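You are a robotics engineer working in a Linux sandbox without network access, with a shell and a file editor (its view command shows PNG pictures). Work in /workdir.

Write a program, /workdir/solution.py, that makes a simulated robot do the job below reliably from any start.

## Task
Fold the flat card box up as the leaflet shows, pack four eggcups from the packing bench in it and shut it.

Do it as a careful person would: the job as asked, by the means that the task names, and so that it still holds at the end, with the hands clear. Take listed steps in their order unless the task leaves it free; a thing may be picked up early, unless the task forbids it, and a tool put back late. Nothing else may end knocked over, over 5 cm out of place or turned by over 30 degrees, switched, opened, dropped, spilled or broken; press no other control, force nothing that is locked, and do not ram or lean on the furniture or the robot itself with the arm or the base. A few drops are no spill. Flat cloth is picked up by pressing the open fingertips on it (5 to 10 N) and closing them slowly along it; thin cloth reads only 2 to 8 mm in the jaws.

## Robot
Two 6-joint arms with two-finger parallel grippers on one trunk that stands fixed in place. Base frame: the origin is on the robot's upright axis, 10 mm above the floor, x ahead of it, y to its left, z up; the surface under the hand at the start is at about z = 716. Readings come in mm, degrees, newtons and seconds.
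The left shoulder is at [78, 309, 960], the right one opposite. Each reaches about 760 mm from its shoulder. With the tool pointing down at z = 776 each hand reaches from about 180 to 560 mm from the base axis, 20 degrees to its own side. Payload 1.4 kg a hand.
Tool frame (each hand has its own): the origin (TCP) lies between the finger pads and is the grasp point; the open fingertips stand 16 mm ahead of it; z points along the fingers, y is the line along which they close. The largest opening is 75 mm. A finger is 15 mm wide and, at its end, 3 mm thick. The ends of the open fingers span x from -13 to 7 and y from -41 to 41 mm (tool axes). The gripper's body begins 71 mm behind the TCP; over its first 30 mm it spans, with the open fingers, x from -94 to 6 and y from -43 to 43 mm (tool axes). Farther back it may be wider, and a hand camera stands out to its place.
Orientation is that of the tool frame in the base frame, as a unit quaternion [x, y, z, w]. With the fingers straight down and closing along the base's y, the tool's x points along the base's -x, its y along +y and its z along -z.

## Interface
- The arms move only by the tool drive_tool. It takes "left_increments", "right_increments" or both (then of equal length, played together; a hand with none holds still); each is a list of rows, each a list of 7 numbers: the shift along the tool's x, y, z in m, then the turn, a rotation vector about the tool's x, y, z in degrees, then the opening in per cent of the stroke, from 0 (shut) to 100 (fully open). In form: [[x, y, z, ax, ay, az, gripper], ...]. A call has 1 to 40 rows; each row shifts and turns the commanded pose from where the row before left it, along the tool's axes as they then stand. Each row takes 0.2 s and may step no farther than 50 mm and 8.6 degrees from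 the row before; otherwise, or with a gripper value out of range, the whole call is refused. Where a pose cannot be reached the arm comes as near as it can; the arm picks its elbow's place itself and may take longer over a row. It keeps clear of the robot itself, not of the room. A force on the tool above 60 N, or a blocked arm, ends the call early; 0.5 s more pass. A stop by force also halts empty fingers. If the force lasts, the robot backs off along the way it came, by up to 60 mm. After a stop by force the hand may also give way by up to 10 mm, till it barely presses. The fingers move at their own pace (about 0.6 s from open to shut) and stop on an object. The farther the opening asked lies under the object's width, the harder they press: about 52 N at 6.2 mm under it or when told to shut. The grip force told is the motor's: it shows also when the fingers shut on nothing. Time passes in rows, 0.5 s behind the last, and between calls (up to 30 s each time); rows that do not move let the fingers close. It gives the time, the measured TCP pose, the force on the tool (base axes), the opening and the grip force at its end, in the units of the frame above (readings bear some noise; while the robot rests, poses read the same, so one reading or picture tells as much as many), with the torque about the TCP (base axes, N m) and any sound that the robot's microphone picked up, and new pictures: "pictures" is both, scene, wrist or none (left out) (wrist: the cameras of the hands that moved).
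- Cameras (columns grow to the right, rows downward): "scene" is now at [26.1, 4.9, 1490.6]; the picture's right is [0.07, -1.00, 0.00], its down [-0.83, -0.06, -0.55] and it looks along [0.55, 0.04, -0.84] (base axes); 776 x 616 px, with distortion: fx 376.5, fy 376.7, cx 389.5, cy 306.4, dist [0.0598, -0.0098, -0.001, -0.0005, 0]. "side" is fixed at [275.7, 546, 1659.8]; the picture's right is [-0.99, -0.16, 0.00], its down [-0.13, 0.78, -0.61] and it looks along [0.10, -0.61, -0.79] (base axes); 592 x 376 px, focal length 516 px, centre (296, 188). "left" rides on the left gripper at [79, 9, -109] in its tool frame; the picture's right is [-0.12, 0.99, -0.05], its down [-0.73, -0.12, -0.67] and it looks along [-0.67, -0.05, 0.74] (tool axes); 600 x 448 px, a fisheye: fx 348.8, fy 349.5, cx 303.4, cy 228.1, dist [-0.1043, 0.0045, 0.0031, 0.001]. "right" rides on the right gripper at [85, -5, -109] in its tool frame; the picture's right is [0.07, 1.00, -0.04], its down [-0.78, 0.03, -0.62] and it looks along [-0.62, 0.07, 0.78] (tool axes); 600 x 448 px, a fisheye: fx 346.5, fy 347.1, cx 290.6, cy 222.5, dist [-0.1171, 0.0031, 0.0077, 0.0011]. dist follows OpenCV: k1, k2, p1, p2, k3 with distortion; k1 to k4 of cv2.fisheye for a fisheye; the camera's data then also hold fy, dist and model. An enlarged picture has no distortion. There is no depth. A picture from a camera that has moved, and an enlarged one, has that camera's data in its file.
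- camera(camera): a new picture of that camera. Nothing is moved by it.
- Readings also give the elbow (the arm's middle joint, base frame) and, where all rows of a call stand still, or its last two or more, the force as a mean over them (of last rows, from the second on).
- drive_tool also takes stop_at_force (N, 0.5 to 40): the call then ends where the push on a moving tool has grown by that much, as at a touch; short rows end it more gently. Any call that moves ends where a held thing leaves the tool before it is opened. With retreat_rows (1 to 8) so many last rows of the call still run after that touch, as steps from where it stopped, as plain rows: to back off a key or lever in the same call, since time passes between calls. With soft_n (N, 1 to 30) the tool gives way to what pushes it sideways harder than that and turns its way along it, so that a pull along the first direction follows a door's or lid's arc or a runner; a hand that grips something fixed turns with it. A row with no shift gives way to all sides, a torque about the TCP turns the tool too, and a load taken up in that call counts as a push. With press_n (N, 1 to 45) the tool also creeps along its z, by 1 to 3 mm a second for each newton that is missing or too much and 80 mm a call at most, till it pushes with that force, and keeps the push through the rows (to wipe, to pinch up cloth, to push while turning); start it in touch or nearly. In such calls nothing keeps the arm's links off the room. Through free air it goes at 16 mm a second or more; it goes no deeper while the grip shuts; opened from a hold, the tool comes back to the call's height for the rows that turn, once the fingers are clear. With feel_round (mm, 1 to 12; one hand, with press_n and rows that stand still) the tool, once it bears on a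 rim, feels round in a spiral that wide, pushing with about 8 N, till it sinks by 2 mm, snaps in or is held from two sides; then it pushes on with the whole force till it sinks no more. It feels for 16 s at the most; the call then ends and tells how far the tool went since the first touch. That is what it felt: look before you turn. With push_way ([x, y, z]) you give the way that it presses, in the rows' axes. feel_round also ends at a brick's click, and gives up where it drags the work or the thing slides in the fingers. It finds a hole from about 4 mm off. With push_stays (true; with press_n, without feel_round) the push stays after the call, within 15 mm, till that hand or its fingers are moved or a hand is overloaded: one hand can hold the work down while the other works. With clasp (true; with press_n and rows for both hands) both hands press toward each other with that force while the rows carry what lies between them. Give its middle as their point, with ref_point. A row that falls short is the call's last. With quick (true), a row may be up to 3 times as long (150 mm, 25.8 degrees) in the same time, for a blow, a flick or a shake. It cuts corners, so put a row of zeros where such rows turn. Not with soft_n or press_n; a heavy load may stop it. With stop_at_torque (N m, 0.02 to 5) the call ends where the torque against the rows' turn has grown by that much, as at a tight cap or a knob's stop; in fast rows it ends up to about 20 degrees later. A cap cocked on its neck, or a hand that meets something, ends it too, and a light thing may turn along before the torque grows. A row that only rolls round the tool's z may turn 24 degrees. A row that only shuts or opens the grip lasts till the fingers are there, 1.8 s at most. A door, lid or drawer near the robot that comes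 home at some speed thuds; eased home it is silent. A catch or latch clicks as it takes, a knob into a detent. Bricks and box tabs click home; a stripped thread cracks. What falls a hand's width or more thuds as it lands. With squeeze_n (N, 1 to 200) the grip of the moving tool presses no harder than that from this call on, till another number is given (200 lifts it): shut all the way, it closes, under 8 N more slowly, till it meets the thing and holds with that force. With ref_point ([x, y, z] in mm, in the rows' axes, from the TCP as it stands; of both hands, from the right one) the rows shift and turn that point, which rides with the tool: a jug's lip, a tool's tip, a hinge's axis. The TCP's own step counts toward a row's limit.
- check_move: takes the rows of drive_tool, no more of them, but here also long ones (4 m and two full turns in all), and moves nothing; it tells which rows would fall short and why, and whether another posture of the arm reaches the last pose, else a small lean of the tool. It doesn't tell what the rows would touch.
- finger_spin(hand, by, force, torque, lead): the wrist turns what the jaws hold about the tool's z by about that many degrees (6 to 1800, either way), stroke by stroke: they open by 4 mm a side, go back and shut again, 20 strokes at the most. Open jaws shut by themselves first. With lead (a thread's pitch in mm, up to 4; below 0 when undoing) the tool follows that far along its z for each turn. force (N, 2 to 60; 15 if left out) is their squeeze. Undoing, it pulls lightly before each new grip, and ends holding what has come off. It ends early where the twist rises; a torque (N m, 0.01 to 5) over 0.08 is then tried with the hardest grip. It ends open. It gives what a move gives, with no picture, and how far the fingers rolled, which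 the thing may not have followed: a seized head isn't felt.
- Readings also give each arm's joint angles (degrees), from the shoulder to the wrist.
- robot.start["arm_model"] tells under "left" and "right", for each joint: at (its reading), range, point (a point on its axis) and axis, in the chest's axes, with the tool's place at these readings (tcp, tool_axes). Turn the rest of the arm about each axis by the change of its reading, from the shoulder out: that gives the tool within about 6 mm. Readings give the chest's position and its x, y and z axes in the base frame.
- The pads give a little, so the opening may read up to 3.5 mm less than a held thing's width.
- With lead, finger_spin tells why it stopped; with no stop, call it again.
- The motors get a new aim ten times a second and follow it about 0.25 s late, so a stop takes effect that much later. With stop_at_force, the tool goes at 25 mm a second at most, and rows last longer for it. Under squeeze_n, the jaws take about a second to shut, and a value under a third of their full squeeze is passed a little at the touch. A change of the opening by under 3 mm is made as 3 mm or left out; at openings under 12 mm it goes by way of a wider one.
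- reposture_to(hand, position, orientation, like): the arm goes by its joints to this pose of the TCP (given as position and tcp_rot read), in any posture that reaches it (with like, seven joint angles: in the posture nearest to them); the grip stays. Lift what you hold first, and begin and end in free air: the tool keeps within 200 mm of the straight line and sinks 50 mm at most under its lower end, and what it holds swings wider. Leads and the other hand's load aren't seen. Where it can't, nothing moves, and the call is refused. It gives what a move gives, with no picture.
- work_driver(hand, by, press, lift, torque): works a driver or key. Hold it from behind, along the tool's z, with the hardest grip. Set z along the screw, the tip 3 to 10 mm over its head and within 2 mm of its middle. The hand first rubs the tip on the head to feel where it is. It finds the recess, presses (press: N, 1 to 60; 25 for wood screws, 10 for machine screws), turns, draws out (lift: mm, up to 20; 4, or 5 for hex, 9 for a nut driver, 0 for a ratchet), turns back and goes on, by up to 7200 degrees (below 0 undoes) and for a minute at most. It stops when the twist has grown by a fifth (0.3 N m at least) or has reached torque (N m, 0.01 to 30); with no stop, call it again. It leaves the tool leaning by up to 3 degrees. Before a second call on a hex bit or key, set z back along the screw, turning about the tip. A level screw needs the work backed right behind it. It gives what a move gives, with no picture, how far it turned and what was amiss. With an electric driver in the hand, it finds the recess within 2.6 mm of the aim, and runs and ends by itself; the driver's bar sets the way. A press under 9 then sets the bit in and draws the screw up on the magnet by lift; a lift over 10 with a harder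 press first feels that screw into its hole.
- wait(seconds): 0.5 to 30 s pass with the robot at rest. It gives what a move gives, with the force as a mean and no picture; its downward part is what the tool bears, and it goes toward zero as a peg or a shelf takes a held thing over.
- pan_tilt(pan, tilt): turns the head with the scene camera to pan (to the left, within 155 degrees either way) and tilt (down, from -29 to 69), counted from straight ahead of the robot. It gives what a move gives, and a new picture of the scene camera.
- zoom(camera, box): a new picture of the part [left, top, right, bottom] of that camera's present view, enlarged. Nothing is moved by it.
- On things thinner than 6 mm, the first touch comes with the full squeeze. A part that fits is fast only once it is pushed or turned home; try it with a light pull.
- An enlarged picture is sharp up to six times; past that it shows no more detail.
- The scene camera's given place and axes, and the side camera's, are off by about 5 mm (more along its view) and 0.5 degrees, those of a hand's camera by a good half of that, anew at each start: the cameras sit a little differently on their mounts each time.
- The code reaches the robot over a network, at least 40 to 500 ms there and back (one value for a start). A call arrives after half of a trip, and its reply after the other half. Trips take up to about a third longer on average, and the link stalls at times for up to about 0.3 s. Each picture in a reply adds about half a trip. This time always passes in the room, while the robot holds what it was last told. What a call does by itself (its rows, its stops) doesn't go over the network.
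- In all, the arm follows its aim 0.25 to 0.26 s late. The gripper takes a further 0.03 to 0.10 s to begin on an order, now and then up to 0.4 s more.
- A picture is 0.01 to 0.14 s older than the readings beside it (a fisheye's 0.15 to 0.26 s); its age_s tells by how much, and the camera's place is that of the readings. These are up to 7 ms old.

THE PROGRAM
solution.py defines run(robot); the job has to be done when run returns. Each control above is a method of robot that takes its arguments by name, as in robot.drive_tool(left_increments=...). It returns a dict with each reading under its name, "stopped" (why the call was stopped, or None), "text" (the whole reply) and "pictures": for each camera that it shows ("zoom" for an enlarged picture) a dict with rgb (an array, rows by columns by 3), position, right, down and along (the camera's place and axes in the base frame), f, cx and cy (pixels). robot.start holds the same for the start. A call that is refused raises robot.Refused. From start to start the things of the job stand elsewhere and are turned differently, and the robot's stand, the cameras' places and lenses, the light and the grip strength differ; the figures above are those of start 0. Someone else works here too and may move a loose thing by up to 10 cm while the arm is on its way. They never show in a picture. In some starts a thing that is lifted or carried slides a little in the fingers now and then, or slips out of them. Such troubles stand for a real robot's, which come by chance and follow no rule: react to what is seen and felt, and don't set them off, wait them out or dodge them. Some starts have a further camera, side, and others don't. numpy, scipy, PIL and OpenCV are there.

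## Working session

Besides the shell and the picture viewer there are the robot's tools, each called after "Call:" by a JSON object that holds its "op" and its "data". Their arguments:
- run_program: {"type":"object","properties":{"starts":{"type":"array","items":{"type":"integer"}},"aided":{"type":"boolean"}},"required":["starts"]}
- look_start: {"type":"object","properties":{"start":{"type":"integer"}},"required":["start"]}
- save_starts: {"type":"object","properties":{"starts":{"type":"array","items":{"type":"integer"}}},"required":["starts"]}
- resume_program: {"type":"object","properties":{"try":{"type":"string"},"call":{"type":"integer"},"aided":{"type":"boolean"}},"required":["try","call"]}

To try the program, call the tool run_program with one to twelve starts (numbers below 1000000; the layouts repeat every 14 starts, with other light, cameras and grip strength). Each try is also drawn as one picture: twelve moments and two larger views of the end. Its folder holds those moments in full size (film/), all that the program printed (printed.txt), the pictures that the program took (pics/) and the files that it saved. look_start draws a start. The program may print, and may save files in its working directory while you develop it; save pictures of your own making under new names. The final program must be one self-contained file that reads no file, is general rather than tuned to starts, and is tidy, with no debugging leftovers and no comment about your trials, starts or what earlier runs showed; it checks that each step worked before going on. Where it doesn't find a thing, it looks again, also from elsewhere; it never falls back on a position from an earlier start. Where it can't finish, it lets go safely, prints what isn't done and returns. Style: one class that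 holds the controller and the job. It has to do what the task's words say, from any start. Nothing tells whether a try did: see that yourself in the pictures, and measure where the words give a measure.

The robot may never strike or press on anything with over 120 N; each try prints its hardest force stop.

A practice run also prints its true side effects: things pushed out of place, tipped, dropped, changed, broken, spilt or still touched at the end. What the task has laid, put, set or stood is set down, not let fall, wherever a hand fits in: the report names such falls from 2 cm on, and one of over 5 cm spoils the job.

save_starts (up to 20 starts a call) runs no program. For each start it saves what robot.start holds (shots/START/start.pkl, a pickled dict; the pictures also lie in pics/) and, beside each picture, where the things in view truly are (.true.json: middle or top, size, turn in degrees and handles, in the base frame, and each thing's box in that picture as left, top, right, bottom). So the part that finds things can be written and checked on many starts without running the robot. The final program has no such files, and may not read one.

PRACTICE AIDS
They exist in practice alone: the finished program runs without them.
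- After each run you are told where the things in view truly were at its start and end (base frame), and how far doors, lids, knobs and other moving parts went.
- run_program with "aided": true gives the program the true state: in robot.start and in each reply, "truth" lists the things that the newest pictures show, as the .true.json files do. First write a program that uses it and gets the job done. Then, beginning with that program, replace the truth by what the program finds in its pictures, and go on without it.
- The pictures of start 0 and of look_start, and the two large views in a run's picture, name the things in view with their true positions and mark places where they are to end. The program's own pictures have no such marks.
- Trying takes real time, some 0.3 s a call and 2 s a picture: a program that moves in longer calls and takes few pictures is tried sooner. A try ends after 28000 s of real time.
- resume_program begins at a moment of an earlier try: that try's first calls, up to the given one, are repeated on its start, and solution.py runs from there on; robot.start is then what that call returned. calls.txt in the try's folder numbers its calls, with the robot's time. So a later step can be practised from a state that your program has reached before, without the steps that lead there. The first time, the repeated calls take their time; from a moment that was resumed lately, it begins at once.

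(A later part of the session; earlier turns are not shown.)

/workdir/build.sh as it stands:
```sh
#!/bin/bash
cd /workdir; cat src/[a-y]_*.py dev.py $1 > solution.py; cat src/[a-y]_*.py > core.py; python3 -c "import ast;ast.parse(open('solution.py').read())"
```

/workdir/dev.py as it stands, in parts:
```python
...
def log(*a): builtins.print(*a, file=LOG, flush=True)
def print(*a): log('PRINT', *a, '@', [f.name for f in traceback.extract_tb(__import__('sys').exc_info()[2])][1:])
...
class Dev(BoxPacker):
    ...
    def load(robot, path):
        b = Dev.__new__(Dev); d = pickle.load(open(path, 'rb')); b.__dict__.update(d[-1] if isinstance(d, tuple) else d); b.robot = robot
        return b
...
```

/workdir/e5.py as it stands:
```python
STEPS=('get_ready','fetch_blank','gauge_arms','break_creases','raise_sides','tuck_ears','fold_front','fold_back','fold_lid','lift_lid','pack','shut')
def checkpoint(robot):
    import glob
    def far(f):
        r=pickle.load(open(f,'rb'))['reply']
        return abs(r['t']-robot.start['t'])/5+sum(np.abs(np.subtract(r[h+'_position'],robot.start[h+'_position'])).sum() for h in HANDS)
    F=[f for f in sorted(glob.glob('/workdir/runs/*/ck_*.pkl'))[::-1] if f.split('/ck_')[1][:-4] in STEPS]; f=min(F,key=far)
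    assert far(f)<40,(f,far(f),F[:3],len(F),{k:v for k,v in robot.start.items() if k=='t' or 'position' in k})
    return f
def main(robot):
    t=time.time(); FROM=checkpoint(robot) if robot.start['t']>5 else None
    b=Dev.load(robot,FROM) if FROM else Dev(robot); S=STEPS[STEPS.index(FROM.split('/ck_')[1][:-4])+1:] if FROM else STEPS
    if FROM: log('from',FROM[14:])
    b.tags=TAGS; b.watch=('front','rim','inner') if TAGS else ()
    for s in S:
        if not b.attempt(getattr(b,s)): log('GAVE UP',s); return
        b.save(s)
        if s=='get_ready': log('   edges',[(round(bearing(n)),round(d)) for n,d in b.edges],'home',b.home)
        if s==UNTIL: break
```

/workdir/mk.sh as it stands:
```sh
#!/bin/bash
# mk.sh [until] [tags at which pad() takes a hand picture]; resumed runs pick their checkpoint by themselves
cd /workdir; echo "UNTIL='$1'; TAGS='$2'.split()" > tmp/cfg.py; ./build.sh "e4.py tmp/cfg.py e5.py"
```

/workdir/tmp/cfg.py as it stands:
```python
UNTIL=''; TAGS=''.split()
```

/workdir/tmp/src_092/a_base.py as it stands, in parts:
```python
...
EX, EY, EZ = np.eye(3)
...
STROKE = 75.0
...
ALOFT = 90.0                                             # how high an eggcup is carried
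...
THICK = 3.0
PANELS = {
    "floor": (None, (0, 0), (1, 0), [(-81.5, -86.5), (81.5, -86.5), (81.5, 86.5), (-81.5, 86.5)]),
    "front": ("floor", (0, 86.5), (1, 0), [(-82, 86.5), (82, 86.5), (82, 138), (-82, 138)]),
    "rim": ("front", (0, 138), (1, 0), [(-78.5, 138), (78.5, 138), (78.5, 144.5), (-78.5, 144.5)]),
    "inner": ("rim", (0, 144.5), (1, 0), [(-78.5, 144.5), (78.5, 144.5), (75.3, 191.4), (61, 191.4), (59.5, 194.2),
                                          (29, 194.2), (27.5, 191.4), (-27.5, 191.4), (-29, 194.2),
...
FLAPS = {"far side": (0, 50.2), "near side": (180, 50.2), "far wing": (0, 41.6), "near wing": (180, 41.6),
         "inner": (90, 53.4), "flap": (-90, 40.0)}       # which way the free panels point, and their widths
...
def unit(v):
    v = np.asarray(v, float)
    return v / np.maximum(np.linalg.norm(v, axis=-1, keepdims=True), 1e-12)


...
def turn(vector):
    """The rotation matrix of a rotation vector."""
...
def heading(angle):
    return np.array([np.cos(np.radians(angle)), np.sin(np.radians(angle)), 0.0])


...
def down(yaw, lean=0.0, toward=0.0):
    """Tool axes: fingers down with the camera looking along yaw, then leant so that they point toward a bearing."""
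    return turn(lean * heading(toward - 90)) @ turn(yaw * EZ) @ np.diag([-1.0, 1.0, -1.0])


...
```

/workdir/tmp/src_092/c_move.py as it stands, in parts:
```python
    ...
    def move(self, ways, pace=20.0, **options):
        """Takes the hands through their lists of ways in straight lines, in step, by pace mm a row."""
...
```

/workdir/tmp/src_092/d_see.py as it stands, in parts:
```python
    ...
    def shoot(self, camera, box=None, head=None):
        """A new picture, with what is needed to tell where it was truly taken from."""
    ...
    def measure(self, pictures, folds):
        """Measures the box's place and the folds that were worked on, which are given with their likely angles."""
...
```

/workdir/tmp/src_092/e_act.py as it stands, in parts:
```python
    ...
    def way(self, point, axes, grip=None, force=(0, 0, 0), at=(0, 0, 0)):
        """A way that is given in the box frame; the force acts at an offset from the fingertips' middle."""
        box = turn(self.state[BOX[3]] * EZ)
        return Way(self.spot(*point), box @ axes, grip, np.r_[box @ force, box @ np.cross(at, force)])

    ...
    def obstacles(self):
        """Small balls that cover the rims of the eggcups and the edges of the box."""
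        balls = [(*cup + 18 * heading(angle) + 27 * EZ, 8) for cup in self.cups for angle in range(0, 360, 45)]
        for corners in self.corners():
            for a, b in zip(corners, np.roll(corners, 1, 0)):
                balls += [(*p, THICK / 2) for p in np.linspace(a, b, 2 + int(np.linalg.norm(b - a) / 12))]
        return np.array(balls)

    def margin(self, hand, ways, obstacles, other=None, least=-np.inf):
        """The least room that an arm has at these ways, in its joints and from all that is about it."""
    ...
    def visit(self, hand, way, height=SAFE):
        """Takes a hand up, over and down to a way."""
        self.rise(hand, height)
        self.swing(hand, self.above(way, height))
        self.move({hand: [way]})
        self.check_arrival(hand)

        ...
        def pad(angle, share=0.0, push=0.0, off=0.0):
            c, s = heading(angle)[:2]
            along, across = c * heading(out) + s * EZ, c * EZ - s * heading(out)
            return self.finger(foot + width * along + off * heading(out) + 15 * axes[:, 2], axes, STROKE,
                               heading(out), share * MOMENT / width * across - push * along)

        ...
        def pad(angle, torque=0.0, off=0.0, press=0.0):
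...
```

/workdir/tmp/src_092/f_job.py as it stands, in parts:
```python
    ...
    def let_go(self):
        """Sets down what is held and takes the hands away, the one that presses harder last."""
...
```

```bash
cd /workdir && cut -c1-200 runs/092_start161/log.txt | awk '/checkpoint get_ready/{f=1} f' | head -90
```

```text
== checkpoint get_ready call 71 t 170.2 T[410 -264 732 2 t0] 
   edges [(2, 234), (-88, -338)] home [398.  -5.   0.]
76 LOOK r118/127 [ 413.9 -261.1    2.1] err [ 3.5  2.5 -0.3] 
    . 78 pinched u 48.5 v 2 z -4.2 Fu -2.3 Fv 0.5 Fz -33.7 g 51.2 11 T[412 -264 732 3 t0] FS=1.6
    . 79 a 28 u 4.5 v 2 z -0.6 Fu -4.7 Fv 0.7 Fz -28.2 g 0.0 42 T[414 -263 732 3 t0] 
82 LOOK r113/129 [ 414.3 -262.9    2.2] err [ 4.1  1.7 -0.3] FS=7(0) 
    . 84 pinched u 46.8 v -1 z -5.7 Fu -2.2 Fv 0.8 Fz -33.2 g 57.1 12 T[411 -265 732 3 t0] 
    . 85 a 50 u -6.3 v 0 z 3.8 Fu -4.9 Fv 0.9 Fz -18.1 g 0.0 0 T[408 -264 732 3 t0] FS=1.9
91 LOOK s337/341 r143/144 [ 410.  -261.2    2.2] err [ 2.4  3.4 -0.2] FS=2(2) 
95 LOOK r110/116 [ 410.8 -261.9    2.1] err [ 3.2  2.7 -0.3] 
    . 97 pinched u 48.7 v 24 z -3.5 Fu -2.4 Fv 0.9 Fz -32.3 g 47.5 22 T[409 -265 732 3 t0] FS=3.4
    . 98 a 28 u 9.3 v 27 z 0.3 Fu -5.6 Fv 0.8 Fz -26.9 g 0.0 8 T[411 -264 732 3 t0] 
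101 LOOK r109/116 [ 403.4 -265.     2.6] err [ 4.8  1.4 -0.4] FS=9(2) 
    . 103 pinched u 47.8 v 24 z -5.7 Fu -2.2 Fv 0.7 Fz -33.6 g 58.7 13 T[400 -266 732 3 t0] FS=1.6
    . 104 a 50 u -8.8 v 26 z 3.1 Fu -4.3 Fv 0.2 Fz -20.3 g 0.0 42 T[387 -268 732 4 t0] FS=5.1
110 LOOK s335/341 r139/141 [ 390.9 -263.5    3.3] err [ 4.9  3.9 -0.3] FS=6(6) 
114 LOOK r121/132 [ 391.7 -264.     3.4] err [ 5.7  3.4 -0.2] 
    . 116 pinched u 46.9 v -25 z -5.6 Fu -2.4 Fv 1.0 Fz -32.0 g 44.2 26 T[388 -266 732 4 t0] FS=6.3
    . 117 a 28 u 38.8 v -23 z 13.4 Fu -5.4 Fv 1.3 Fz -27.3 g 44.2 26 T[377 -267 732 5 t0] FS=25.9 FBE=-1.5
120 LOOK r109/132 [ 377.4 -264.4    3.8] err [ 8.   3.2 -0.3] 
    . 122 pinched u 47.6 v -26 z -5.2 Fu -2.2 Fv 0.8 Fz -34.0 g 57.4 12 T[372 -268 732 4 t0] FS=10.6
    . 123 a 50 u 22.8 v -22 z 25.4 Fu -4.0 Fv 0.7 Fz -20.4 g 44.6 14 T[351 -267 732 5 t0] FS=41.3 FBE=-1.3
129 LOOK s0/268 r0/101 [ 377.4 -264.4    3.8] err [ 46.6 -54.  -11.4] FS=24(17) LOST
130 LOOK s0/152 r0/91 [ 377.4 -264.4    3.8] err [ 46.6 -54.  -11.4] back=-1(0) FS=24(17) LOST
133 LOOK s286/394 r0/142 [ 376.3 -240.2  -16.4] err [ 45.5 -29.8 -31.5] back=-0(0) FS=44(17) 
137 LOOK r92/133 [ 377.8 -242.1  -17.1] err [ 7.8  1.9 -0.8] FS=44(16) 
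    . 139 pinched u 37.0 v 1 z -2.3 Fu -2.1 Fv 0.4 Fz -34.2 g 54.1 3 T[370 -244 732 -16 t0] FBE=1.4 FW=1.4
    . 141 a 70 u -20.1 v 3 z 3.2 Fu -4.9 Fv -0.8 Fz -18.4 g 0.0 3 T[364 -243 732 -16 t0] FS=8.1 FBE=1.3 FW=1.4
147 LOOK s306/334 r127/170 [ 367.9 -238.9  -16.8] err [ 7.1  4.1 -0.3] FS=8(8) 
151 LOOK r112/120 [ 368.1 -239.7  -16.9] err [ 7.3  3.3 -0.5] 
    . 153 pinched u 49.3 v 25 z -2.6 Fu -2.0 Fv 0.6 Fz -33.1 g 48.5 18 T[364 -244 732 -16 t0] FS=10.1 FBE=1.3 FW=1.4
    . 154 a 28 u 45.9 v 26 z 16.9 Fu -6.5 Fv 1.1 Fz -25.4 g 46.9 19 T[363 -244 732 -17 t0] FS=32.8 FBE=1.3 FW=1.4
157 LOOK r104/114 [ 367.9 -241.7  -17.3] err [ 7.9  1.5 -0.5] 
    . 159 pinched u 46.1 v 26 z -4.2 Fu -2.0 Fv 0.3 Fz -33.6 g 56.4 12 T[361 -244 732 -17 t0] FS=11.0 FBE=1.3 FW=1.4
    . 160 a 50 u 31.7 v 28 z 30.5 Fu -6.1 Fv 0.3 Fz -17.4 g 46.5 13 T[355 -242 732 -16 t0] FS=51.3 FBE=1.3 FW=1.4
166 LOOK s295/329 r132/172 [ 362.  -238.3  -16.7] err [ 7.6  3.7 -0.3] FS=22(23) 
170 LOOK r115/148 [ 362.9 -240.   -17. ] err [ 8.5  2.  -0.6] 
    . 172 pinched u 41.5 v -26 z -3.3 Fu -2.0 Fv 0.4 Fz -34.0 g 58.7 7 T[357 -243 732 -16 t0] FS=30.5 FBE=1.3 FW=1.4
    . 174 a 70 u -11.0 v -23 z 6.1 Fu -7.7 Fv -0.2 Fz -16.0 g 2.6 8 T[346 -240 732 -17 t0] FS=133.9 FW=1.4
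180 LOOK s231/273 r136/183 [ 353.4 -236.   -16.8] err [ 8.2  4.  -0.4] FS=79(79) 
180 drag [398.  -5.   0.]
190 LOOK s287/295 [402.1  -7.2  -0.1] err [ 7.1  1.8 -0.1] 
== checkpoint fetch_blank call 190 t 498.1 T[395 -9 732 0 t0] FS=79.0? FW=1.4?
   mount right [ 0.6 -2.1  2.8  0.3  0.  -0. ]
215 cal r180/195 r184/204 r125/130 r83/87 r58/59 r113/114 r99/101 r131/132 r160/170 r196/212 [401.9  -7.6 733.6  -0.1] T[395 -9 732 0 t0] lid=0.1
   mount left [ 0.7 -0.4 -1.3  0.1  0.   0. ]
242 cal l173/181 l220/231 l128/131 l99/108 l68/70 l185/195 l198/244 l150/153 l84/90 l233/236 [401.4  -7.5 733.3   0. ] T[395 -9 732 0 t0] lid=0.1?
== checkpoint gauge_arms call 242 t 594.7 T[395 -9 732 0 t0] FS=79.0 FW=1.4?
248 LOOK l89/91 [401.8  -7.    0.1] err [ 7.2  2.  -0.1] 
    . 250 pinched u 55.9 v 4 z -1.4 Fu -1.3 Fv 0.4 Fz -36.4 g 59.4 14 T[394 -6 732 0 t0] FS=78.9 FW=1.4?
    . 251 a 28 u 52.3 v 4 z 21.6 Fu -2.7 Fv 0.2 Fz -32.6 g 45.5 21 T[394 -6 732 0 t0] inner=25.2 FS=78.9 FW=1.4?
254 LOOK l95/96 [401.6  -7.6   0.1] err [ 7.4  2.  -0. ] 
    . 256 pinched u 56.5 v 5 z -1.5 Fu -1.1 Fv -0.1 Fz -34.2 g 65.7 10 T[394 -7 732 0 t0] inner=8.0 FS=78.9 FW=1.4?
    . 257 a 50 u 42.0 v 1 z 38.1 Fu -4.3 Fv -0.1 Fz -21.6 g 44.9 11 T[394 -8 732 0 t0] inner=51.0 FS=70.2 FW=1.4? NFE=1.3
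263 LOOK s248/295 l141/187 [400.5  -8.6   0.1] err [ 7.1  1.8 -0.2] inner=19(22) FS=78(70) 
267 LOOK r87/116 [403.5 -11.7  -0.1] err [10.1 -1.4 -0.4] FS=78(70) 
    . 269 pinched u 38.2 v 1 z -4.7 Fu -2.1 Fv 0.3 Fz -33.9 g 42.9 13 T[394 -10 732 0 t0] inner=22.2? FS=70.0 FW=2.5 NFE=1.3?
    . 270 a 28 u 4.0 v 2 z -1.3 Fu -4.2 Fv -0.2 Fz -31.4 g 0.0 0 T[394 -10 732 1 t0] inner=22.2? FS=70.0 NFE=1.3?
273 LOOK r92/110 [403.6 -12.8  -0.6] err [10.7 -2.4 -0.4] FS=77(70) FW=10(0) 
    . 275 pinched u 38.0 v 3 z -5.5 Fu -2.2 Fv -0.0 Fz -34.4 g 51.2 11 T[393 -11 732 0 t0] inner=22.2? FS=70.0 NFE=1.3?
    . 276 a 50 u -7.9 v 3 z 3.8 Fu -2.6 Fv -1.1 Fz -21.4 g 0.0 0 T[394 -11 732 0 t0] inner=22.2? FS=70.0 NFE=1.3?
282 LOOK s249/295 r107/135 [400.7 -10.8  -0.3] err [ 6.8  1.6 -0.1] FS=78(70) FW=2(0) 
286 LOOK r87/122 [403.4 -13.7  -0.5] err [ 9.5 -1.3 -0.4] FS=78(70) 
    . 288 pinched u 39.0 v 27 z -4.0 Fu -2.3 Fv 0.2 Fz -33.6 g 41.6 11 T[395 -12 732 0 t0] inner=22.2? FS=70.0 FW=2.1 NFE=1.3?
    . 289 a 28 u 3.0 v 27 z -1.4 Fu -4.5 Fv -0.3 Fz -30.4 g 0.0 42 T[395 -13 732 0 t0] inner=22.2? FS=70.0 NFE=1.3?
292 LOOK r91/122 [405.2 -14.3  -1. ] err [11.6 -1.6 -0.7] FS=77(70) FW=10(0) 
    . 294 pinched u 38.2 v 27 z -5.5 Fu -2.3 Fv 0.1 Fz -33.2 g 51.2 9 T[395 -13 732 0 t0] inner=22.2? FS=70.0 NFE=1.3?
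    . 295 a 50 u -9.5 v 28 z 3.4 Fu -1.8 Fv -1.3 Fz -22.2 g 0.0 10 T[395 -13 732 0 t0] inner=22.2? FS=70.0 NFE=1.3?
301 LOOK s248/295 r107/132 [402.2 -11.8  -0.5] err [ 6.9  1.5 -0.1] FS=77(70) FW=2(0) 
305 LOOK r104/121 [404.9 -15.5  -0.6] err [ 9.5 -2.1 -0.3] FS=77(70) 
    . 307 pinched u 34.5 v -25 z -3.0 Fu -2.2 Fv 0.7 Fz -32.6 g 18.8 6 T[396 -14 732 0 t0] inner=22.2? FS=70.0 NFE=1.3?
    . 308 a 28 u 28.1 v -22 z 3.2 Fu -8.2 Fv 1.3 Fz -23.4 g 0.0 0 T[396 -14 732 0 t0] inner=22.2? FS=70.0 NFE=1.3?
311 LOOK r91/123 [401.  -12.8  -2.6] err [11.  -2.4 -0.4] FS=77(70) FW=9(-0) 
    . 313 pinched u 37.7 v -25 z -5.1 Fu -2.2 Fv 0.4 Fz -33.6 g 48.8 12 T[391 -11 732 -2 t0] inner=22.2? FS=70.0 NFE=1.3?
    . 314 a 50 u -7.4 v -24 z 3.2 Fu -3.9 Fv -0.3 Fz -18.6 g 0.0 43 T[391 -11 732 -2 t0] inner=22.2? FS=70.0 NFE=1.3?
320 LOOK s253/298 r110/130 [397.1  -9.2  -2.5] err [ 6.8  1.6 -0.3] FS=77(70) FW=2(0) 
324 LOOK r87/104 [399.2 -12.2  -2.7] err [ 8.9 -1.4 -0.4] FS=77(70) 
    . 326 pinched u 38.4 v 1 z -2.8 Fu -2.1 Fv 0.5 Fz -33.2 g 26.4 5 T[391 -11 732 -2 t0] inner=22.2? FS=70.0 NFE=1.3?
    . 327 a 28 u 26.0 v 3 z 3.0 Fu -7.7 Fv 1.0 Fz -24.1 g 0.0 15 T[392 -11 732 -2 t0] inner=22.2? FS=70.0 NFE=1.3?
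330 LOOK r84/108 [393.8 -11.3  -4. ] err [ 7.9 -2.3  0.1] FS=77(70) FW=8(0) 
    . 332 pinched u 39.4 v -1 z -5.1 Fu -2.1 Fv 0.5 Fz -33.3 g 48.8 13 T[387 -9 732 -4 t0] inner=22.2? FS=70.0 NFE=1.3?
    . 333 a 50 u -6.1 v 1 z 3.6 Fu -3.7 Fv -0.5 Fz -19.4 g 0.0 35 T[388 -10 732 -4 t0] inner=22.2? FS=70.0 NFE=1.3?
339 LOOK s253/298 r110/125 [394.1  -8.5  -4.2] err [ 7.1  1.5 -0.1] FS=76(70) FW=5(0) 
PRINT While trying to lift the blank's edges off the bench: the far wing does not stay folded @ ['break_creases', 'break_crease', 'fold']
343 LOOK r85/94 [397.  -12.3  -4.5] err [10.  -2.3 -0.3] FS=76(70) 
    . 345 pinched u 39.6 v 0 z -3.8 Fu -2.1 Fv 0.4 Fz -33.7 g 41.2 16 T[388 -10 732 -4 t0] inner=22.2? FS=70.0 FW=1.7 NFE=1.3?
    . 346 a 28 u 4.2 v 1 z -1.2 Fu -4.8 Fv -0.1 Fz -29.6 g 0.0 42 T[389 -11 732 -4 t0] inner=22.2? FS=70.0 NFE=1.3?
349 LOOK r77/113 [398.1 -13.6  -4.9] err [11.2 -2.6 -0.8] FS=76(70) FW=11(0) 
    . 351 pinched u 38.0 v 0 z -4.7 Fu -2.1 Fv 0.3 Fz -34.1 g 48.5 13 T[388 -11 732 -4 t0] inner=22.2? FS=70.0 NFE=1.3?
    . 352 a 50 u -6.8 v 1 z 3.5 Fu -3.9 Fv -0.6 Fz -19.3 g 0.0 39 T[388 -12 732 -4 t0] inner=22.2? FS=70.0 NFE=1.3?
```

```bash
cd /workdir && cat pr.py | cut -c1-250; ./py pr.py 092; ./py pr.py 090 | head -20
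```

```text
import re,glob,sys
for d in sorted(g for a in sys.argv[1:] for g in glob.glob('runs/%s_*'%a)):
    out=[];cur=[]
    for l in open(d+'/log.txt'):
        m=re.match(r'\s+\. \d+ (pinched|a \d+) u (\S+) v (\S+) z (\S+) Fu (\S+) Fv (\S+) Fz (\S+) g (\S+) (\d+)',l)
        if m: cur.append(m.groups())
        elif 'LOOK s' in l and cur:
            r=re.findall(r'(\w+)=(-?\d+)\((-?\d*)\)',l); x=re.search(r'\[\s*([\d.]+)',l)[1]
            bad=any(float(c[7])<20 for c in cur) or int(r[0][1])<15
            out.append('%s=%s'%r[0][:2]+('' if not bad else '!x%s '%x[:3]+' '.join('%s(u%.0f z%.0f g%.0f/%s)'%(c[0][0],float(c[1]),float(c[3]),float(c[7]),c[8]) for c in cur)+'\n      '))
            cur=[]
    print(d[5:],*out)
092_start161 FS=2!x410 p(u48 z-4 g51/11) a(u4 z-1 g0/42) p(u47 z-6 g57/12) a(u-6 z4 g0/0)
       FS=6!x390 p(u49 z-4 g48/22) a(u9 z0 g0/8) p(u48 z-6 g59/13) a(u-9 z3 g0/42)
       FS=24 FS=8!x367 p(u37 z-2 g54/3) a(u-20 z3 g0/3)
       FS=22 FS=79!x353 p(u42 z-3 g59/7) a(u-11 z6 g3/8)
       inner=19 FS=78!x400 p(u38 z-5 g43/13) a(u4 z-1 g0/0) p(u38 z-6 g51/11) a(u-8 z4 g0/0)
       FS=77!x402 p(u39 z-4 g42/11) a(u3 z-1 g0/42) p(u38 z-6 g51/9) a(u-10 z3 g0/10)
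       FS=77!x397 p(u34 z-3 g19/6) a(u28 z3 g0/0) p(u38 z-5 g49/12) a(u-7 z3 g0/43)
       FS=76!x394 p(u38 z-3 g26/5) a(u26 z3 g0/15) p(u39 z-5 g49/13) a(u-6 z4 g0/35)
       FW=3!x394 p(u40 z-4 g41/16) a(u4 z-1 g0/42) p(u38 z-5 g48/13) a(u-7 z4 g0/39)
       FW=3!x394 p(u39 z-4 g40/15) a(u3 z-1 g0/0) p(u39 z-5 g51/11) a(u-7 z4 g0/26)
       FW=2!x388 p(u35 z-2 g19/5) a(u27 z3 g0/11) p(u38 z-4 g49/13) a(u-8 z3 g0/43)
       FW=2!x386 p(u39 z-3 g31/9) a(u25 z4 g0/23) p(u39 z-4 g52/12) a(u-8 z3 g0/10)
       FW=3!x403 p(u40 z-4 g41/16) a(u4 z-1 g0/0) p(u41 z-6 g53/13) a(u-9 z3 g0/42)
       FW=3!x401 p(u39 z-4 g43/12) a(u3 z-2 g0/0) p(u39 z-6 g50/12) a(u-6 z3 g0/12)
       FW=2!x398 p(u40 z-4 g35/11) a(u24 z2 g0/12) p(u39 z-5 g50/13) a(u-8 z3 g0/19)
       FW=2!x393 p(u34 z-3 g18/5) a(u30 z3 g0/37) p(u39 z-5 g50/11) a(u-7 z3 g0/41)
      
092_start162 FS=21 FS=81!x407 p(u44 z-2 g64/7) a(u-7 z13 g3/10)
       inner=18 FW=22 flap=20 NS=22 NW=21
092_start163 FS=25 FS=40 FS=81!x362 p(u32 z-1 g63/6) a(u-11 z14 g17/6)
       inner=16 FW=23 flap=26 NS=2!x398 p(u55 z-2 g70/17) a(u-8 z5 g0/32) p(u53 z-1 g67/12) a(u-7 z9 g0/45)
       NS=28 NW=1!x400 p(u53 z-1 g64/18) a(u-10 z5 g0/45) p(u54 z-2 g67/16) a(u-12 z8 g0/18)
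       NW=1!x400 p(u54 z-1 g65/23) a(u-9 z4 g0/45) p(u55 z-1 g66/16) a(u-12 z8 g0/26)
       NW=23
092_start165 NS=18 NS=26 NS=66!x534 p(u51 z-6 g70/5) a(u-2 z6 g3/9)
       inner=18 FS=19 FW=21 flap=21 NW=20!x395 p(u46 z-3 g52/17) a(u7 z7 g16/0) p(u44 z-4 g50/16) a(u33 z30 g39/17)
      
092_start166 NS=22 NS=32 NS=72!x478 p(u48 z-3 g64/6) a(u-8 z7 g3/9)
       inner=18 FS=21 FW=21 flap=19 NW=0!x381 p(u50 z-4 g61/17) a(u-8 z4 g0/10) p(u46 z-4 g58/12) a(u-8 z5 g0/44)
       NW=19
092_start167 NS=22!x482 p(u61 z-5 g70/17) a(u4 z6 g13/0) p(u55 z-5 g66/15) a(u34 z38 g58/12)
       NS=38 NS=76!x487 p(u46 z-4 g64/7) a(u-6 z12 g10/6)
       inner=24 FS=26 FW=22 flap=25
092_start168 FS=21!x372 p(u45 z-4 g55/19) a(u9 z4 g14/0) p(u48 z-4 g61/12) a(u35 z34 g47/15)
       FS=48 inner=20 FW=25 flap=16 NS=22 NW=21
092_start169 NS=21 NS=35 NS=69!x504 p(u50 z-1 g65/7) a(u-1 z14 g18/8)
       inner=22 FS=20 FW=21 flap=22
092_start170 NS=18 NS=31 NS=65!x514 p(u50 z-2 g67/7) a(u-3 z12 g18/7)
       inner=21 FS=20 FW=21!x390 p(u37 z-3 g52/20) a(u-13 z0 g0/0) p(u36 z-3 g50/14) a(u30 z30 g39/15)
       flap=19
092_start171 NS=19 NS=34 NS=68!x482 p(u49 z-5 g67/8) a(u-2 z11 g15/6)
       inner=17 FS=23 FW=22 flap=20
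090_start151 NS=17!x533 p(u58 z-6 g64/17) a(u19 z4 g19/0) p(u58 z-6 g64/14) a(u41 z33 g47/17)
       NS=26 NS=68!x535 p(u46 z-6 g62/5) a(u0 z6 g3/9)
       inner=18 FS=20 FW=21 flap=21 NW=21
090_start155 NS=21 NS=35 NS=68 inner=23 FS=21 FW=22 flap=25
090_start156 NS=17 NS=30 NS=64!x512 p(u49 z-2 g66/7) a(u-2 z12 g17/6)
       inner=22 FS=23 FW=21 flap=20
090_start157 NS=16 NS=30 NS=67!x490 p(u52 z-6 g66/7) a(u-2 z9 g14/5)
       inner=20 FS=22 FW=22 flap=19
090_start158 FS=22 FS=50 inner=24 FW=23 flap=23 NS=24 NW=23
090_start159 FS=22 FS=40 FS=82!x341 p(u34 z-2 g65/5) a(u-11 z15 g14/6)
       inner=14!x377 p(u55 z-5 g65/17) a(u50 z22 g63/18) p(u55 z-5 g66/16) a(u32 z36 g50/12)
       FW=22 flap=21 NS=23 NW=28
090_start160 NS=20 NS=33 NS=79!x447 p(u50 z-1 g69/6) a(u-6 z14 g13/5)
       inner=15 FS=23 FW=22 flap=18 NW=20
090_start164 NS=25 NS=40 NS=80!x512 p(u42 z-6 g66/10) a(u-9 z15 g20/6)
       inner=18 FS=21 FW=23 flap=22 NW=21
```

```bash
cd /workdir && cut -c1-150 runs/092_start163/log.txt | awk '/checkpoint gauge_arms/{f=1} /checkpoint break_cre/{f=0} f' | tail -42
```

```text
    . 263 pinched u 43.9 v -3 z 1.5 Fu -1.6 Fv 0.3 Fz -35.5 g 54.0 12 T[394 -19 733 -2 t0] inner=16.8? flap=9.1 FS=80.7? FW=22.3
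    . 264 a 50 u 30.5 v -0 z 36.1 Fu -1.7 Fv 0.1 Fz -25.2 g 47.6 10 T[394 -19 733 -2 t0] inner=16.8? flap=59.0 FS=80.6 FW=22.3
270 LOOK s285/295 r104/115 [403.3 -11.9  -2. ] err [ 9.8  5.9 -0. ] flap=26(29) 
274 LOOK r81/85 [403.4 -10.   -1.9] err [9.4 7.6 0.7] 
    . 276 pinched u 54.8 v 2 z -2.0 Fu -1.0 Fv 0.6 Fz -37.8 g 70.0 17 T[394 -17 732 -2 t0] inner=16.8? flap=28.8? FS=80.6 FW=22.3?
    . 277 a 28 u -8.3 v 0 z 5.3 Fu -1.0 Fv -1.4 Fz -33.0 g 0.0 32 T[390 -14 732 -2 t0] inner=16.8? flap=28.8? FS=80.5 FW=22.3?
280 LOOK r74/86 [401.1  -7.6  -1.4] err [8.9 7.2 0.6] NS=9(0) 
    . 282 pinched u 52.6 v 3 z -1.4 Fu -0.9 Fv 0.2 Fz -36.7 g 67.4 12 T[392 -15 732 -2 t0] inner=16.8? flap=28.8? FS=80.5 FW=22.3?
    . 283 a 46 u -6.7 v -1 z 9.0 Fu -0.1 Fv -0.4 Fz -23.4 g 0.0 45 T[388 -12 732 -1 t0] inner=16.8? flap=28.8? FS=80.4 FW=22.3?
289 LOOK s285/295 r194/197 [398.8  -6.8  -0.9] err [9.  5.6 0.3] NS=2(0) 
293 LOOK r68/96 [399.4  -6.4  -0.7] err [9.6 6.  0.5] 
    . 295 pinched u 50.9 v 27 z -1.9 Fu -1.0 Fv 0.8 Fz -38.6 g 64.4 22 T[389 -12 732 -1 t0] inner=16.8? flap=28.8? FS=80.4 FW=22.3?
    . 296 a 28 u 48.3 v 25 z 25.7 Fu -2.3 Fv -0.5 Fz -33.1 g 62.0 21 T[390 -12 732 -1 t0] inner=16.8? flap=28.8? FS=80.4 FW=22.3? NS=30.7
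299 LOOK r66/96 [399.   -5.1  -0.3] err [8.6 6.5 0.8] 
    . 301 pinched u 51.1 v 28 z -1.2 Fu -0.9 Fv 0.4 Fz -37.8 g 64.4 15 T[390 -11 732 -1 t0] inner=16.8? flap=28.8? FS=80.4 FW=22.3? NS=11.2
    . 302 a 46 u 36.9 v 24 z 41.7 Fu -1.7 Fv -0.1 Fz -24.7 g 56.0 13 T[390 -11 732 -1 t0] inner=16.8? flap=28.8? FS=80.3 FW=22.3? NS=57.0
308 LOOK s269/295 r179/198 [399.9  -5.7  -0.7] err [9.3 5.7 0.4] NS=28(28) 
312 LOOK r60/64 [399.7  -2.7  -0.3] err [9.  8.7 0.8] 
    . 314 pinched u 52.7 v 2 z -1.4 Fu -0.8 Fv 0.7 Fz -33.1 g 64.4 18 T[391 -11 733 -1 t0] inner=16.8? flap=28.8 FS=80.3 FW=22.3 NS=27.7
    . 315 a 28 u -9.5 v 2 z 4.7 Fu -1.5 Fv -0.2 Fz -33.9 g 0.0 45 T[391 -11 733 -1 t0] inner=16.8? flap=28.8 FS=80.3 FW=22.3 NS=27.7
318 LOOK r55/64 [402.1  -0.1  -0.6] err [9.7 9.5 0.4] NW=7(0) 
    . 320 pinched u 54.0 v 2 z -1.6 Fu -0.7 Fv 0.8 Fz -32.8 g 66.8 16 T[392 -10 733 -1 t0] inner=16.8? flap=28.7 FS=80.3 FW=22.3 NS=27.7
    . 321 a 50 u -11.9 v 2 z 7.5 Fu -0.2 Fv -0.7 Fz -23.8 g 0.0 18 T[392 -10 733 -1 t0] inner=16.8? flap=28.7 FS=80.3 FW=22.3 NS=27.7
327 LOOK s266/295 r194/212 [400.8  -2.4  -0.7] err [9.3 5.8 0.2] NW=1(1) 
331 LOOK r55/59 [402.    0.3  -0.5] err [10.3  8.6  0.5] 
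    . 333 pinched u 53.6 v 26 z -1.2 Fu -0.7 Fv 0.6 Fz -34.4 g 65.0 23 T[392 -8 733 -1 t0] inner=16.8? flap=28.7 FS=80.3? FW=22.3 NS=27.7
    . 334 a 28 u -9.3 v 26 z 4.5 Fu -1.5 Fv 0.2 Fz -33.5 g 0.0 45 T[392 -8 733 -1 t0] inner=16.8? flap=28.7 FS=80.3 FW=22.3 NS=27.7
337 LOOK r52/59 [403.6   2.4  -0.6] err [11.4  8.3  0.1] NW=9(1) 
    . 339 pinched u 55.0 v 25 z -0.6 Fu -0.8 Fv 0.3 Fz -36.1 g 66.4 16 T[392 -5 733 -1 t0] inner=16.8? flap=28.7 FS=80.3? FW=22.3 NS=27.7
    . 340 a 50 u -11.5 v 26 z 7.8 Fu 0.2 Fv -0.4 Fz -24.4 g 0.0 26 T[392 -5 733 -1 t0] inner=16.8? flap=28.7 FS=80.3 FW=22.3 NS=27.7
346 LOOK s269/295 r193/211 [400.5   0.3  -0.3] err [8.8 5.5 0.4] NW=1(1) 
350 LOOK r75/81 [400.5   3.6  -0.1] err [8.8 8.8 0.6] 
   >> 351 stopped in row 10 (right hand): the force on the tool passed its limit at 82 N (the readings are from after the stop); the commanded pose is
PRINT While folding the near wing: a move was cut short: stopped in row 10 (right hand): the force on the tool passed its limit at 82 N (the readings 
358 LOOK s270/296 r204/219 [401.2   1.9  -0.3] err [8.9 5.8 0.4] NW=1(1) 
362 LOOK r61/64 [401.9   4.8  -0.1] err [9.6 8.7 0.6] 
    . 364 pinched u 45.5 v -2 z 1.9 Fu -1.5 Fv 0.6 Fz -35.6 g 46.8 26 T[390 -4 733 -1 t0] inner=16.8? flap=28.7 FS=80.3 FW=22.3 NS=27.7
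    . 365 a 28 u 43.6 v -1 z 20.9 Fu -2.4 Fv 0.8 Fz -33.1 g 45.6 28 T[390 -3 733 -1 t0] inner=16.8? flap=28.7 FS=80.3 FW=22.3 NS=27.7 NW=25.5
368 LOOK r62/66 [400.2   7.9   0.4] err [9.4 8.7 0.4] 
    . 370 pinched u 53.3 v -2 z 1.9 Fu -1.4 Fv 0.7 Fz -35.5 g 57.4 9 T[389 -1 733 0 t0] inner=16.8? flap=28.7 FS=80.3 FW=22.3 NS=27.7 NW=8.0
    . 371 a 50 u 31.3 v -2 z 35.7 Fu -2.3 Fv 0.4 Fz -23.9 g 44.6 12 T[389 0 733 0 t0] inner=16.8? flap=28.7 FS=80.3 FW=22.3 NS=27.7 NW=52.3
377 LOOK s265/295 r200/213 [398.4   6.6   0.4] err [8.7 5.7 0.3] NW=23(25) 
```

```bash
cd /workdir && cat e9.py | cut -c1-250; grep -h "choose prise" runs/09*/log.txt | awk '{print $3,$4,$5,$6}' | sort | uniq -c
```

```text
def main(robot):
    b=Dev.load(robot,checkpoint(robot)); name='near side'; b.watch=(name,); b.tags=['x']; hand='right'; crease=(-81.5,-40); self=b
    def jaws(option, angle, spare=None, press=0.0, share=1.0, lift=0.0):
        flip, tilt, along = option
        span = (back + width * heading(angle)[0]) * heading(out) + (width * heading(angle)[1] - THICK) * EZ
        grip = min(STROKE, np.linalg.norm(span) + (spare or 0))
        axes = turn(np.degrees(np.arcsin(unit(span)[2])) * heading(out - 90)) @ down(out + 90 * flip, tilt, out + 90 * flip)
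        foot = np.r_[crease, THICK + lift + 7 * np.sin(np.radians(tilt))] + along * heading(out + 90) - back * heading(out)
        return self.way(foot + grip / 2 * unit(span), axes, 0 if spare is None else grip,
                        -press * (EZ + 0.0 * (spare is None) * heading(out)), -share * span / 2)
    out,width=FLAPS[name]; back=14
    option = self.choose(hand, [(f, t, a) for t in (0, 5, 10) for f in (1, -1) for a in (0, -25, 25)], lambda o: [jaws(o, 0, 8, PRESS, 0.5, 15), jaws(o, 42, 8)], -1)
    log(option)
    def P(t):
        b.pad('x '+t,hand,crease,out); log('      tilt err',turn(-b.state[BOX[3]]*EZ)@turn_vector(b.tip(hand)[1]@b.here(hand).axes.T),'pos',b.local(b.tip(hand)[0])-b.local(b.here(hand).point),'give',b.give(hand,b.goal[hand],b.force[hand]))
    self.visit(hand, jaws(option, 20, 8, lift=40)); self.move({hand: [jaws(option, 0, 10, lift=22)]}); self.measure([self.shoot(hand)], {})
    self.move({hand: [jaws(option, -1, 8, press, 0) for press in (0, 3, 5)]+[jaws(option, -1, 7, k * PRESS, 0.5 * k) for k in (0.4, 0.7, 1)]}, 5)
    self.move({hand: [jaws(option, -1, None, PRESS, 0.5)] * 4}, 5, squeeze_n=21); P('pinch'); log(b.joints(hand),b.reply['right_contact_force'],b.reply['right_wrist_torque'])
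    for lo,a in ((0,14),(14,28)):
        self.move({hand: [jaws(option, k, None, PRESS) for k in np.linspace(lo,a,10)]}); P('a%d'%a); log(b.joints(hand),b.reply['right_contact_force'],b.reply['right_wrist_torque'])
        if b.reply['right_opening']<20: break
      2 right (-1, 0, np.int64(-25))
      2 right (-1, 0, np.int64(25))
      6 right (1, 0, np.int64(0))
      1 right (1, 0, np.int64(25))
```

```bash
cd /workdir && cat > pr3.py <<'EOF'
import re,glob,sys
W=dict(FS=50.2,NS=50.2,FW=41.6,NW=41.6,inner=53.4,flap=40)
for d in sorted(g for a in sys.argv[1:] for g in glob.glob('runs/%s_*'%a)):
    out=[];cur=[];seen=set()
    for l in open(d+'/log.txt'):
        m=re.match(r'\s+\. \d+ (pinched|a \d+) u (\S+) v (\S+) z (\S+) Fu (\S+) Fv (\S+) Fz (\S+) g (\S+) (\d+)',l)
        if m: cur.append(m.groups())
        elif 'LOOK s' in l and cur:
            r=[x for x in re.findall(r'(\w+)=(-?\d+)\((-?\d*)\)',l) if x[0] in W]; n=r[-1][0]
            if len(cur)==4 and n not in seen: out.append('%s:%+.0f/%s,%+.0f%s'%(n,float(cur[0][7])-W[n],cur[0][8],float(cur[2][7])-W[n],'!' if float(cur[1][7])<25 else ''))
            seen.add(n); cur=[]
    print(d[14:],*sorted(out))
EOF
./py pr3.py 086 090 091 092
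```

```text
147 FS:+6/20,+7 FW:+7/18,+4 NS:+19/18,+20 NW:+9/18,+10 flap:+21/18,+25 inner:+18/17,+20
148 FS:+7/20,+8 FW:+8/20,+5 NS:+15/18,+15 NW:+12/21,+11 flap:+13/19,+22 inner:+14/20,+16
149 FS:+8/18,+10 FW:+8/17,+10 NS:+23/18,+23! NW:+9/17,+26 flap:+14/17,+22
150 FS:+9/20,+8 FW:+6/18,+15 NS:+13/19,+20 NW:+20/20,+19! flap:+17/15,+24 inner:+11/16,+17
151 FS:+13/17,+11 FW:+10/17,+10 NS:+13/16,+11 NW:+9/17,+9 flap:+14/17,+12 inner:+13/17,+11
152 FS:+12/17,+11 FW:+9/17,+10 NS:+6/17,+11 NW:+10/17,+10 flap:+14/16,+23 inner:+15/16,+18
154 FS:+7/19,+8 FW:+5/20,+4 NS:+10/21,+15 NW:+12/19,+11
151 FS:+12/17,+10 FW:+10/17,+10 NS:+13/17,+14! NW:+9/17,+11 flap:+13/17,+13 inner:+14/17,+12
155 FS:+12/18,+8 FW:+7/18,+9 NS:+7/19,+14 flap:+13/19,+20 inner:+13/20,+18
156 FS:+7/20,+11 FW:+8/20,+10 NS:+8/19,+6 flap:+13/14,+14 inner:+14/18,+14
157 FS:+9/20,+14 FW:+10/19,+16 NS:+7/20,+7 flap:+10/19,+20 inner:+12/20,+17
158 FS:+7/20,+9 FW:+7/18,+12 NS:+12/20,+14 NW:+14/19,+11 flap:+14/18,+13 inner:+13/20,+15
159 FS:+9/17,+6 FW:+7/18,+9 NS:+10/17,+12 NW:+11/18,+14 flap:+13/17,+13 inner:+12/17,+12
160 FS:+10/17,+7 FW:+8/17,+9 NS:+11/17,+15 NW:+12/15,+12 flap:+17/12,+24 inner:+13/12,+18
164 FS:+11/20,+14 FW:+9/20,+13 NS:+15/18,+13 NW:+8/18,+7 flap:+13/20,+12 inner:+11/20,+12
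157 FS:+7/19,+13 FW:+8/20,+7 NS:+8/17,+8 flap:+12/12,+24 inner:+12/19,+17
164 FS:+10/20,+12 FW:+8/18,+7 NS:+15/19,+13 NW:+8/20,+5 flap:+14/20,+14 inner:+11/21,+12
161 FS:+1/11,+7! FW:+1/13,+10!
162 FS:+9/18,+11 FW:+9/21,+7 NS:+16/20,+14 NW:+12/20,+12 flap:+13/21,+13 inner:+13/19,+11
163 FS:+10/18,+11 FW:+10/17,+5 NS:+20/17,+17! NW:+23/18,+25! flap:+14/18,+14 inner:+14/17,+13
165 FS:+10/17,+9 FW:+8/17,+6 NS:+11/18,+15 NW:+11/17,+8! flap:+13/17,+13 inner:+14/17,+13
166 FS:+8/17,+9 FW:+8/17,+10 NS:+9/17,+7 NW:+20/17,+16! flap:+14/17,+13 inner:+13/17,+13
167 FS:+10/18,+14 FW:+6/18,+11 NS:+19/17,+16! flap:+12/11,+12 inner:+13/17,+14
168 FS:+5/19,+10! FW:+7/20,+14 NS:+11/17,+15 NW:+10/21,+9 flap:+13/12,+22 inner:+10/12,+16
169 FS:+12/19,+10 FW:+8/19,+8 NS:+13/20,+8 flap:+14/18,+12 inner:+13/18,+14
170 FS:+7/20,+8 FW:+10/20,+8! NS:+6/18,+7 flap:+11/19,+16 inner:+12/19,+12
171 FS:+9/19,+10 FW:+8/20,+5 NS:+7/20,+8 flap:+13/20,+18 inner:+12/20,+12
```

```bash
cd /workdir
cat > e9.py <<'EOF'
def trial(b,name,tilt=0,flip=1,P=35,sq=21,back=14,lat=0.04,sh=0.5,along=0,a0=-1,top=20,spare=12):
    self=b; hand='right'; b.watch=(name,); x,y=PANELS[name][1]; crease=(x,{'far wing':-230,'near wing':-230,'near side':-40}.get(name,y)); out,width=FLAPS[name]
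    def jaws(angle, spare=None, press=0.0, share=1.0, lift=0.0):
        span = (back + width * heading(angle)[0]) * heading(out) + (width * heading(angle)[1] - THICK) * EZ
        grip = min(STROKE, np.linalg.norm(span) + (spare or 0))
        axes = turn(np.degrees(np.arcsin(unit(span)[2])) * heading(out - 90)) @ down(out + 90 * flip, tilt, out + 90 * flip)
        foot = np.r_[crease, THICK + lift + 7 * abs(np.sin(np.radians(tilt)))] + along * heading(out + 90) - back * heading(out)
        return self.way(foot + grip / 2 * unit(span), axes, 0 if spare is None else grip,
                        -press * (EZ + lat * (spare is None) * heading(out)), -share * span / 2)
    log('TRIAL',name,dict(tilt=tilt,flip=flip,P=P,sq=sq,back=back,lat=lat,sh=sh),'room %.0f'%b.margin(hand,[jaws(0,8,P,0.5,15),jaws(42,8)],b.obstacles()))
    def L(t): b.pad('x '+t,hand,crease,out)
    self.visit(hand, jaws(10, spare, lift=40)); self.move({hand: [jaws(0, spare, lift=22)]}); self.measure([self.shoot(hand)], {})
    self.move({hand: [jaws(a0, spare, press, 0) for press in (0, 3, 5)]+[jaws(a0, spare, k * P, sh * k) for k in (0.4, 0.7, 1)]}, 5)
    self.move({hand: [jaws(a0, None, P, sh)] * 6}, 5, squeeze_n=sq); L('pinch')
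    lo=0
    for a in (6,12,top):
        self.move({hand: [jaws(k, None, P) for k in np.linspace(lo,a,5)]}); L('a%d'%a); lo=a
        if b.reply['right_opening']<20: break
    log('   force',b.reply['right_contact_force'])
    self.move({hand: [jaws(k * lo, 2, 24) for k in (0.95, 0.85, 0.7, 0.55)] + [jaws(lo / 3, 12, press) for press in (24, 12, 0, 0)] + [jaws(lo / 3, 12, lift=6)]}, squeeze_n=200)
def main(robot):
    b=Dev.load(robot,checkpoint(robot)); b.tags=['x']
    for name,k in TRIALS:
        try: trial(b,name,**k)
        except RuntimeError as e: log('ERR',e); b.let_go()
EOF
cat > tmp/tr.py <<'EOF'
TRIALS=[('far wing',dict(sq=16)),('far wing',dict(sq=16,back=24,spare=9)),('far wing',dict(sq=21,tilt=15)),('near wing',dict(sq=20,P=46)),('flap',dict(sq=21,tilt=-12))]
EOF
./mk.sh; ./build.sh "e4.py tmp/cfg.py e5.py tmp/tr.py e9.py"
```

```text
(no output)
```

Call:
{"op": "resume_program", "data": {"try": "092_start161", "call": 242, "aided": true}}

```text
start 161: the program ran to its end; ended at 716 s after 69 calls; force stops 0; side effects: none; picture: runs/093_start161/film.png
truly, at the start (base frame, mm): flat card box middle [410.0, -264.0, 732.0], turned -178.0 degrees; eggcup middle [476.0, -15.0, 748.0], turned 152.0 degrees; flat card box inside top [410.0, -265.0, 733.0], turned -178.0 degrees; eggcup middle [283.0, -34.0, 748.0], turned 6.0 degrees; eggcup middle [377.0, 135.0, 748.0], turned 31.0 degrees; eggcup middle [589.0, 118.0, 748.0], turned -136.0 degrees; flat card box right front ear middle [299.0, -156.0, 732.0], turned to -0.0 degrees (shut 90.0, open 0.0); flat card box front wall middle [405.0, -151.0, 732.0], turned to -0.0 degrees (shut 90.0, open 0.0); flat card box right side middle [303.0, -268.0, 732.0], turned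 to -0.0 degrees (shut 90.0, open 0.0); flat card box wall top middle [404.0, -122.0, 732.0], turned to -0.0 degrees (shut 90.0, open 0.0); flat card box inner wall middle [403.0, -94.0, 732.0], turned to -0.0 degrees (shut 90.0, open 0.0); flat card box left front ear middle [512.0, -147.0, 732.0], turned to -0.0 degrees (shut 90.0, open 0.0); flat card box left side middle [517.0, -259.0, 732.0], turned to -0.0 degrees (shut 90.0, open 0.0); flat card box right back ear middle [308.0, -380.0, 732.0], turned to 0.0 degrees (shut 90.0, open 0.0); flat card box back wall middle [415.0, -376.0, 732.0], turned to -0.0 degrees (shut 90.0, open 0.0); flat card box left back ear middle [522.0, -371.0, 732.0], turned to 0.0 degrees (shut 90.0, open 0.0)
truly, at the end (base frame, mm): flat card box middle [395.0, -12.0, 732.0], turned 179.0 degrees; eggcup middle [594.0, 298.0, 748.0], turned -178.0 degrees; flat card box inside top [395.0, -14.0, 733.0], turned 179.0 degrees; eggcup middle [596.0, 220.0, 748.0], turned 45.0 degrees; eggcup middle [663.0, 269.0, 748.0], turned 65.0 degrees; eggcup middle [589.0, 118.0, 748.0], turned -136.0 degrees; flat card box lid flap middle [391.0, -334.0, 732.0], turned to 0.1 degrees (shut 90.0, open 0.0); flat card box lid middle [393.0, -231.0, 732.0], turned to 0.0 degrees (shut 90.0, open 0.0); flat card box left lid wing middle [489.0, -236.0, 733.0], turned to 5.3 degrees (shut 90.0, open 0.0); flat card box right lid wing middle [296.0, -233.0, 732.0], turned to 0.1 degrees (shut 90.0, open 0.0); flat card box back wall middle [394.0, -124.0, 732.0], turned to -0.0 degrees (shut 90.0, open 0.0); flat card box left back ear middle [480.0, -125.0, 757.0], turned to 0.0 degrees (shut 90.0, open 0.0); flat card box right back ear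 middle [287.0, -122.0, 732.0], turned to 0.7 degrees (shut 90.0, open 0.0); paperweight middle [295.0, 743.0, 777.0], turned 3.0 degrees; folded green t-shirt middle [248.0, 757.0, 759.0]; folded green t-shirt middle [254.0, 752.0, 740.0]
truly, parts that move: flat card box right front ear turns from 90 (shut) to 0 (open) degrees: -0 at the start, -0 to 0.5 on the way, 0.5 at the end; flat card box front wall turns from 90 (shut) to 0 (open) degrees: -0 at the start, -0 to 0.6 on the way, 0.5 at the end; flat card box right side turns from 90 (shut) to 0 (open) degrees: -0 at the start, -0 to 0.1 on the way, 0.1 at the end; flat card box wall top turns from 90 (shut) to 0 (open) degrees: -0 at the start, -0.1 to -0 on the way, -0 at the end; flat card box inner wall turns from 90 (shut) to 0 (open) degrees: -0 at the start, -0.2 to -0 on the way, -0.2 at the end; flat card box left front ear turns from 90 (shut) to 0 (open) degrees: -0 at the start, -0.8 to -0 on the way, -0.1 at the end; flat card box left side turns from 90 (shut) to 0 (open) degrees: -0 at the start, -0.1 to 133.9 on the way, 79 at the end; flat card box right back ear turns from 90 (shut) to 0 (open) degrees: 0 at the start, 0 to 0.8 on the way, 0.7 at the end
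```

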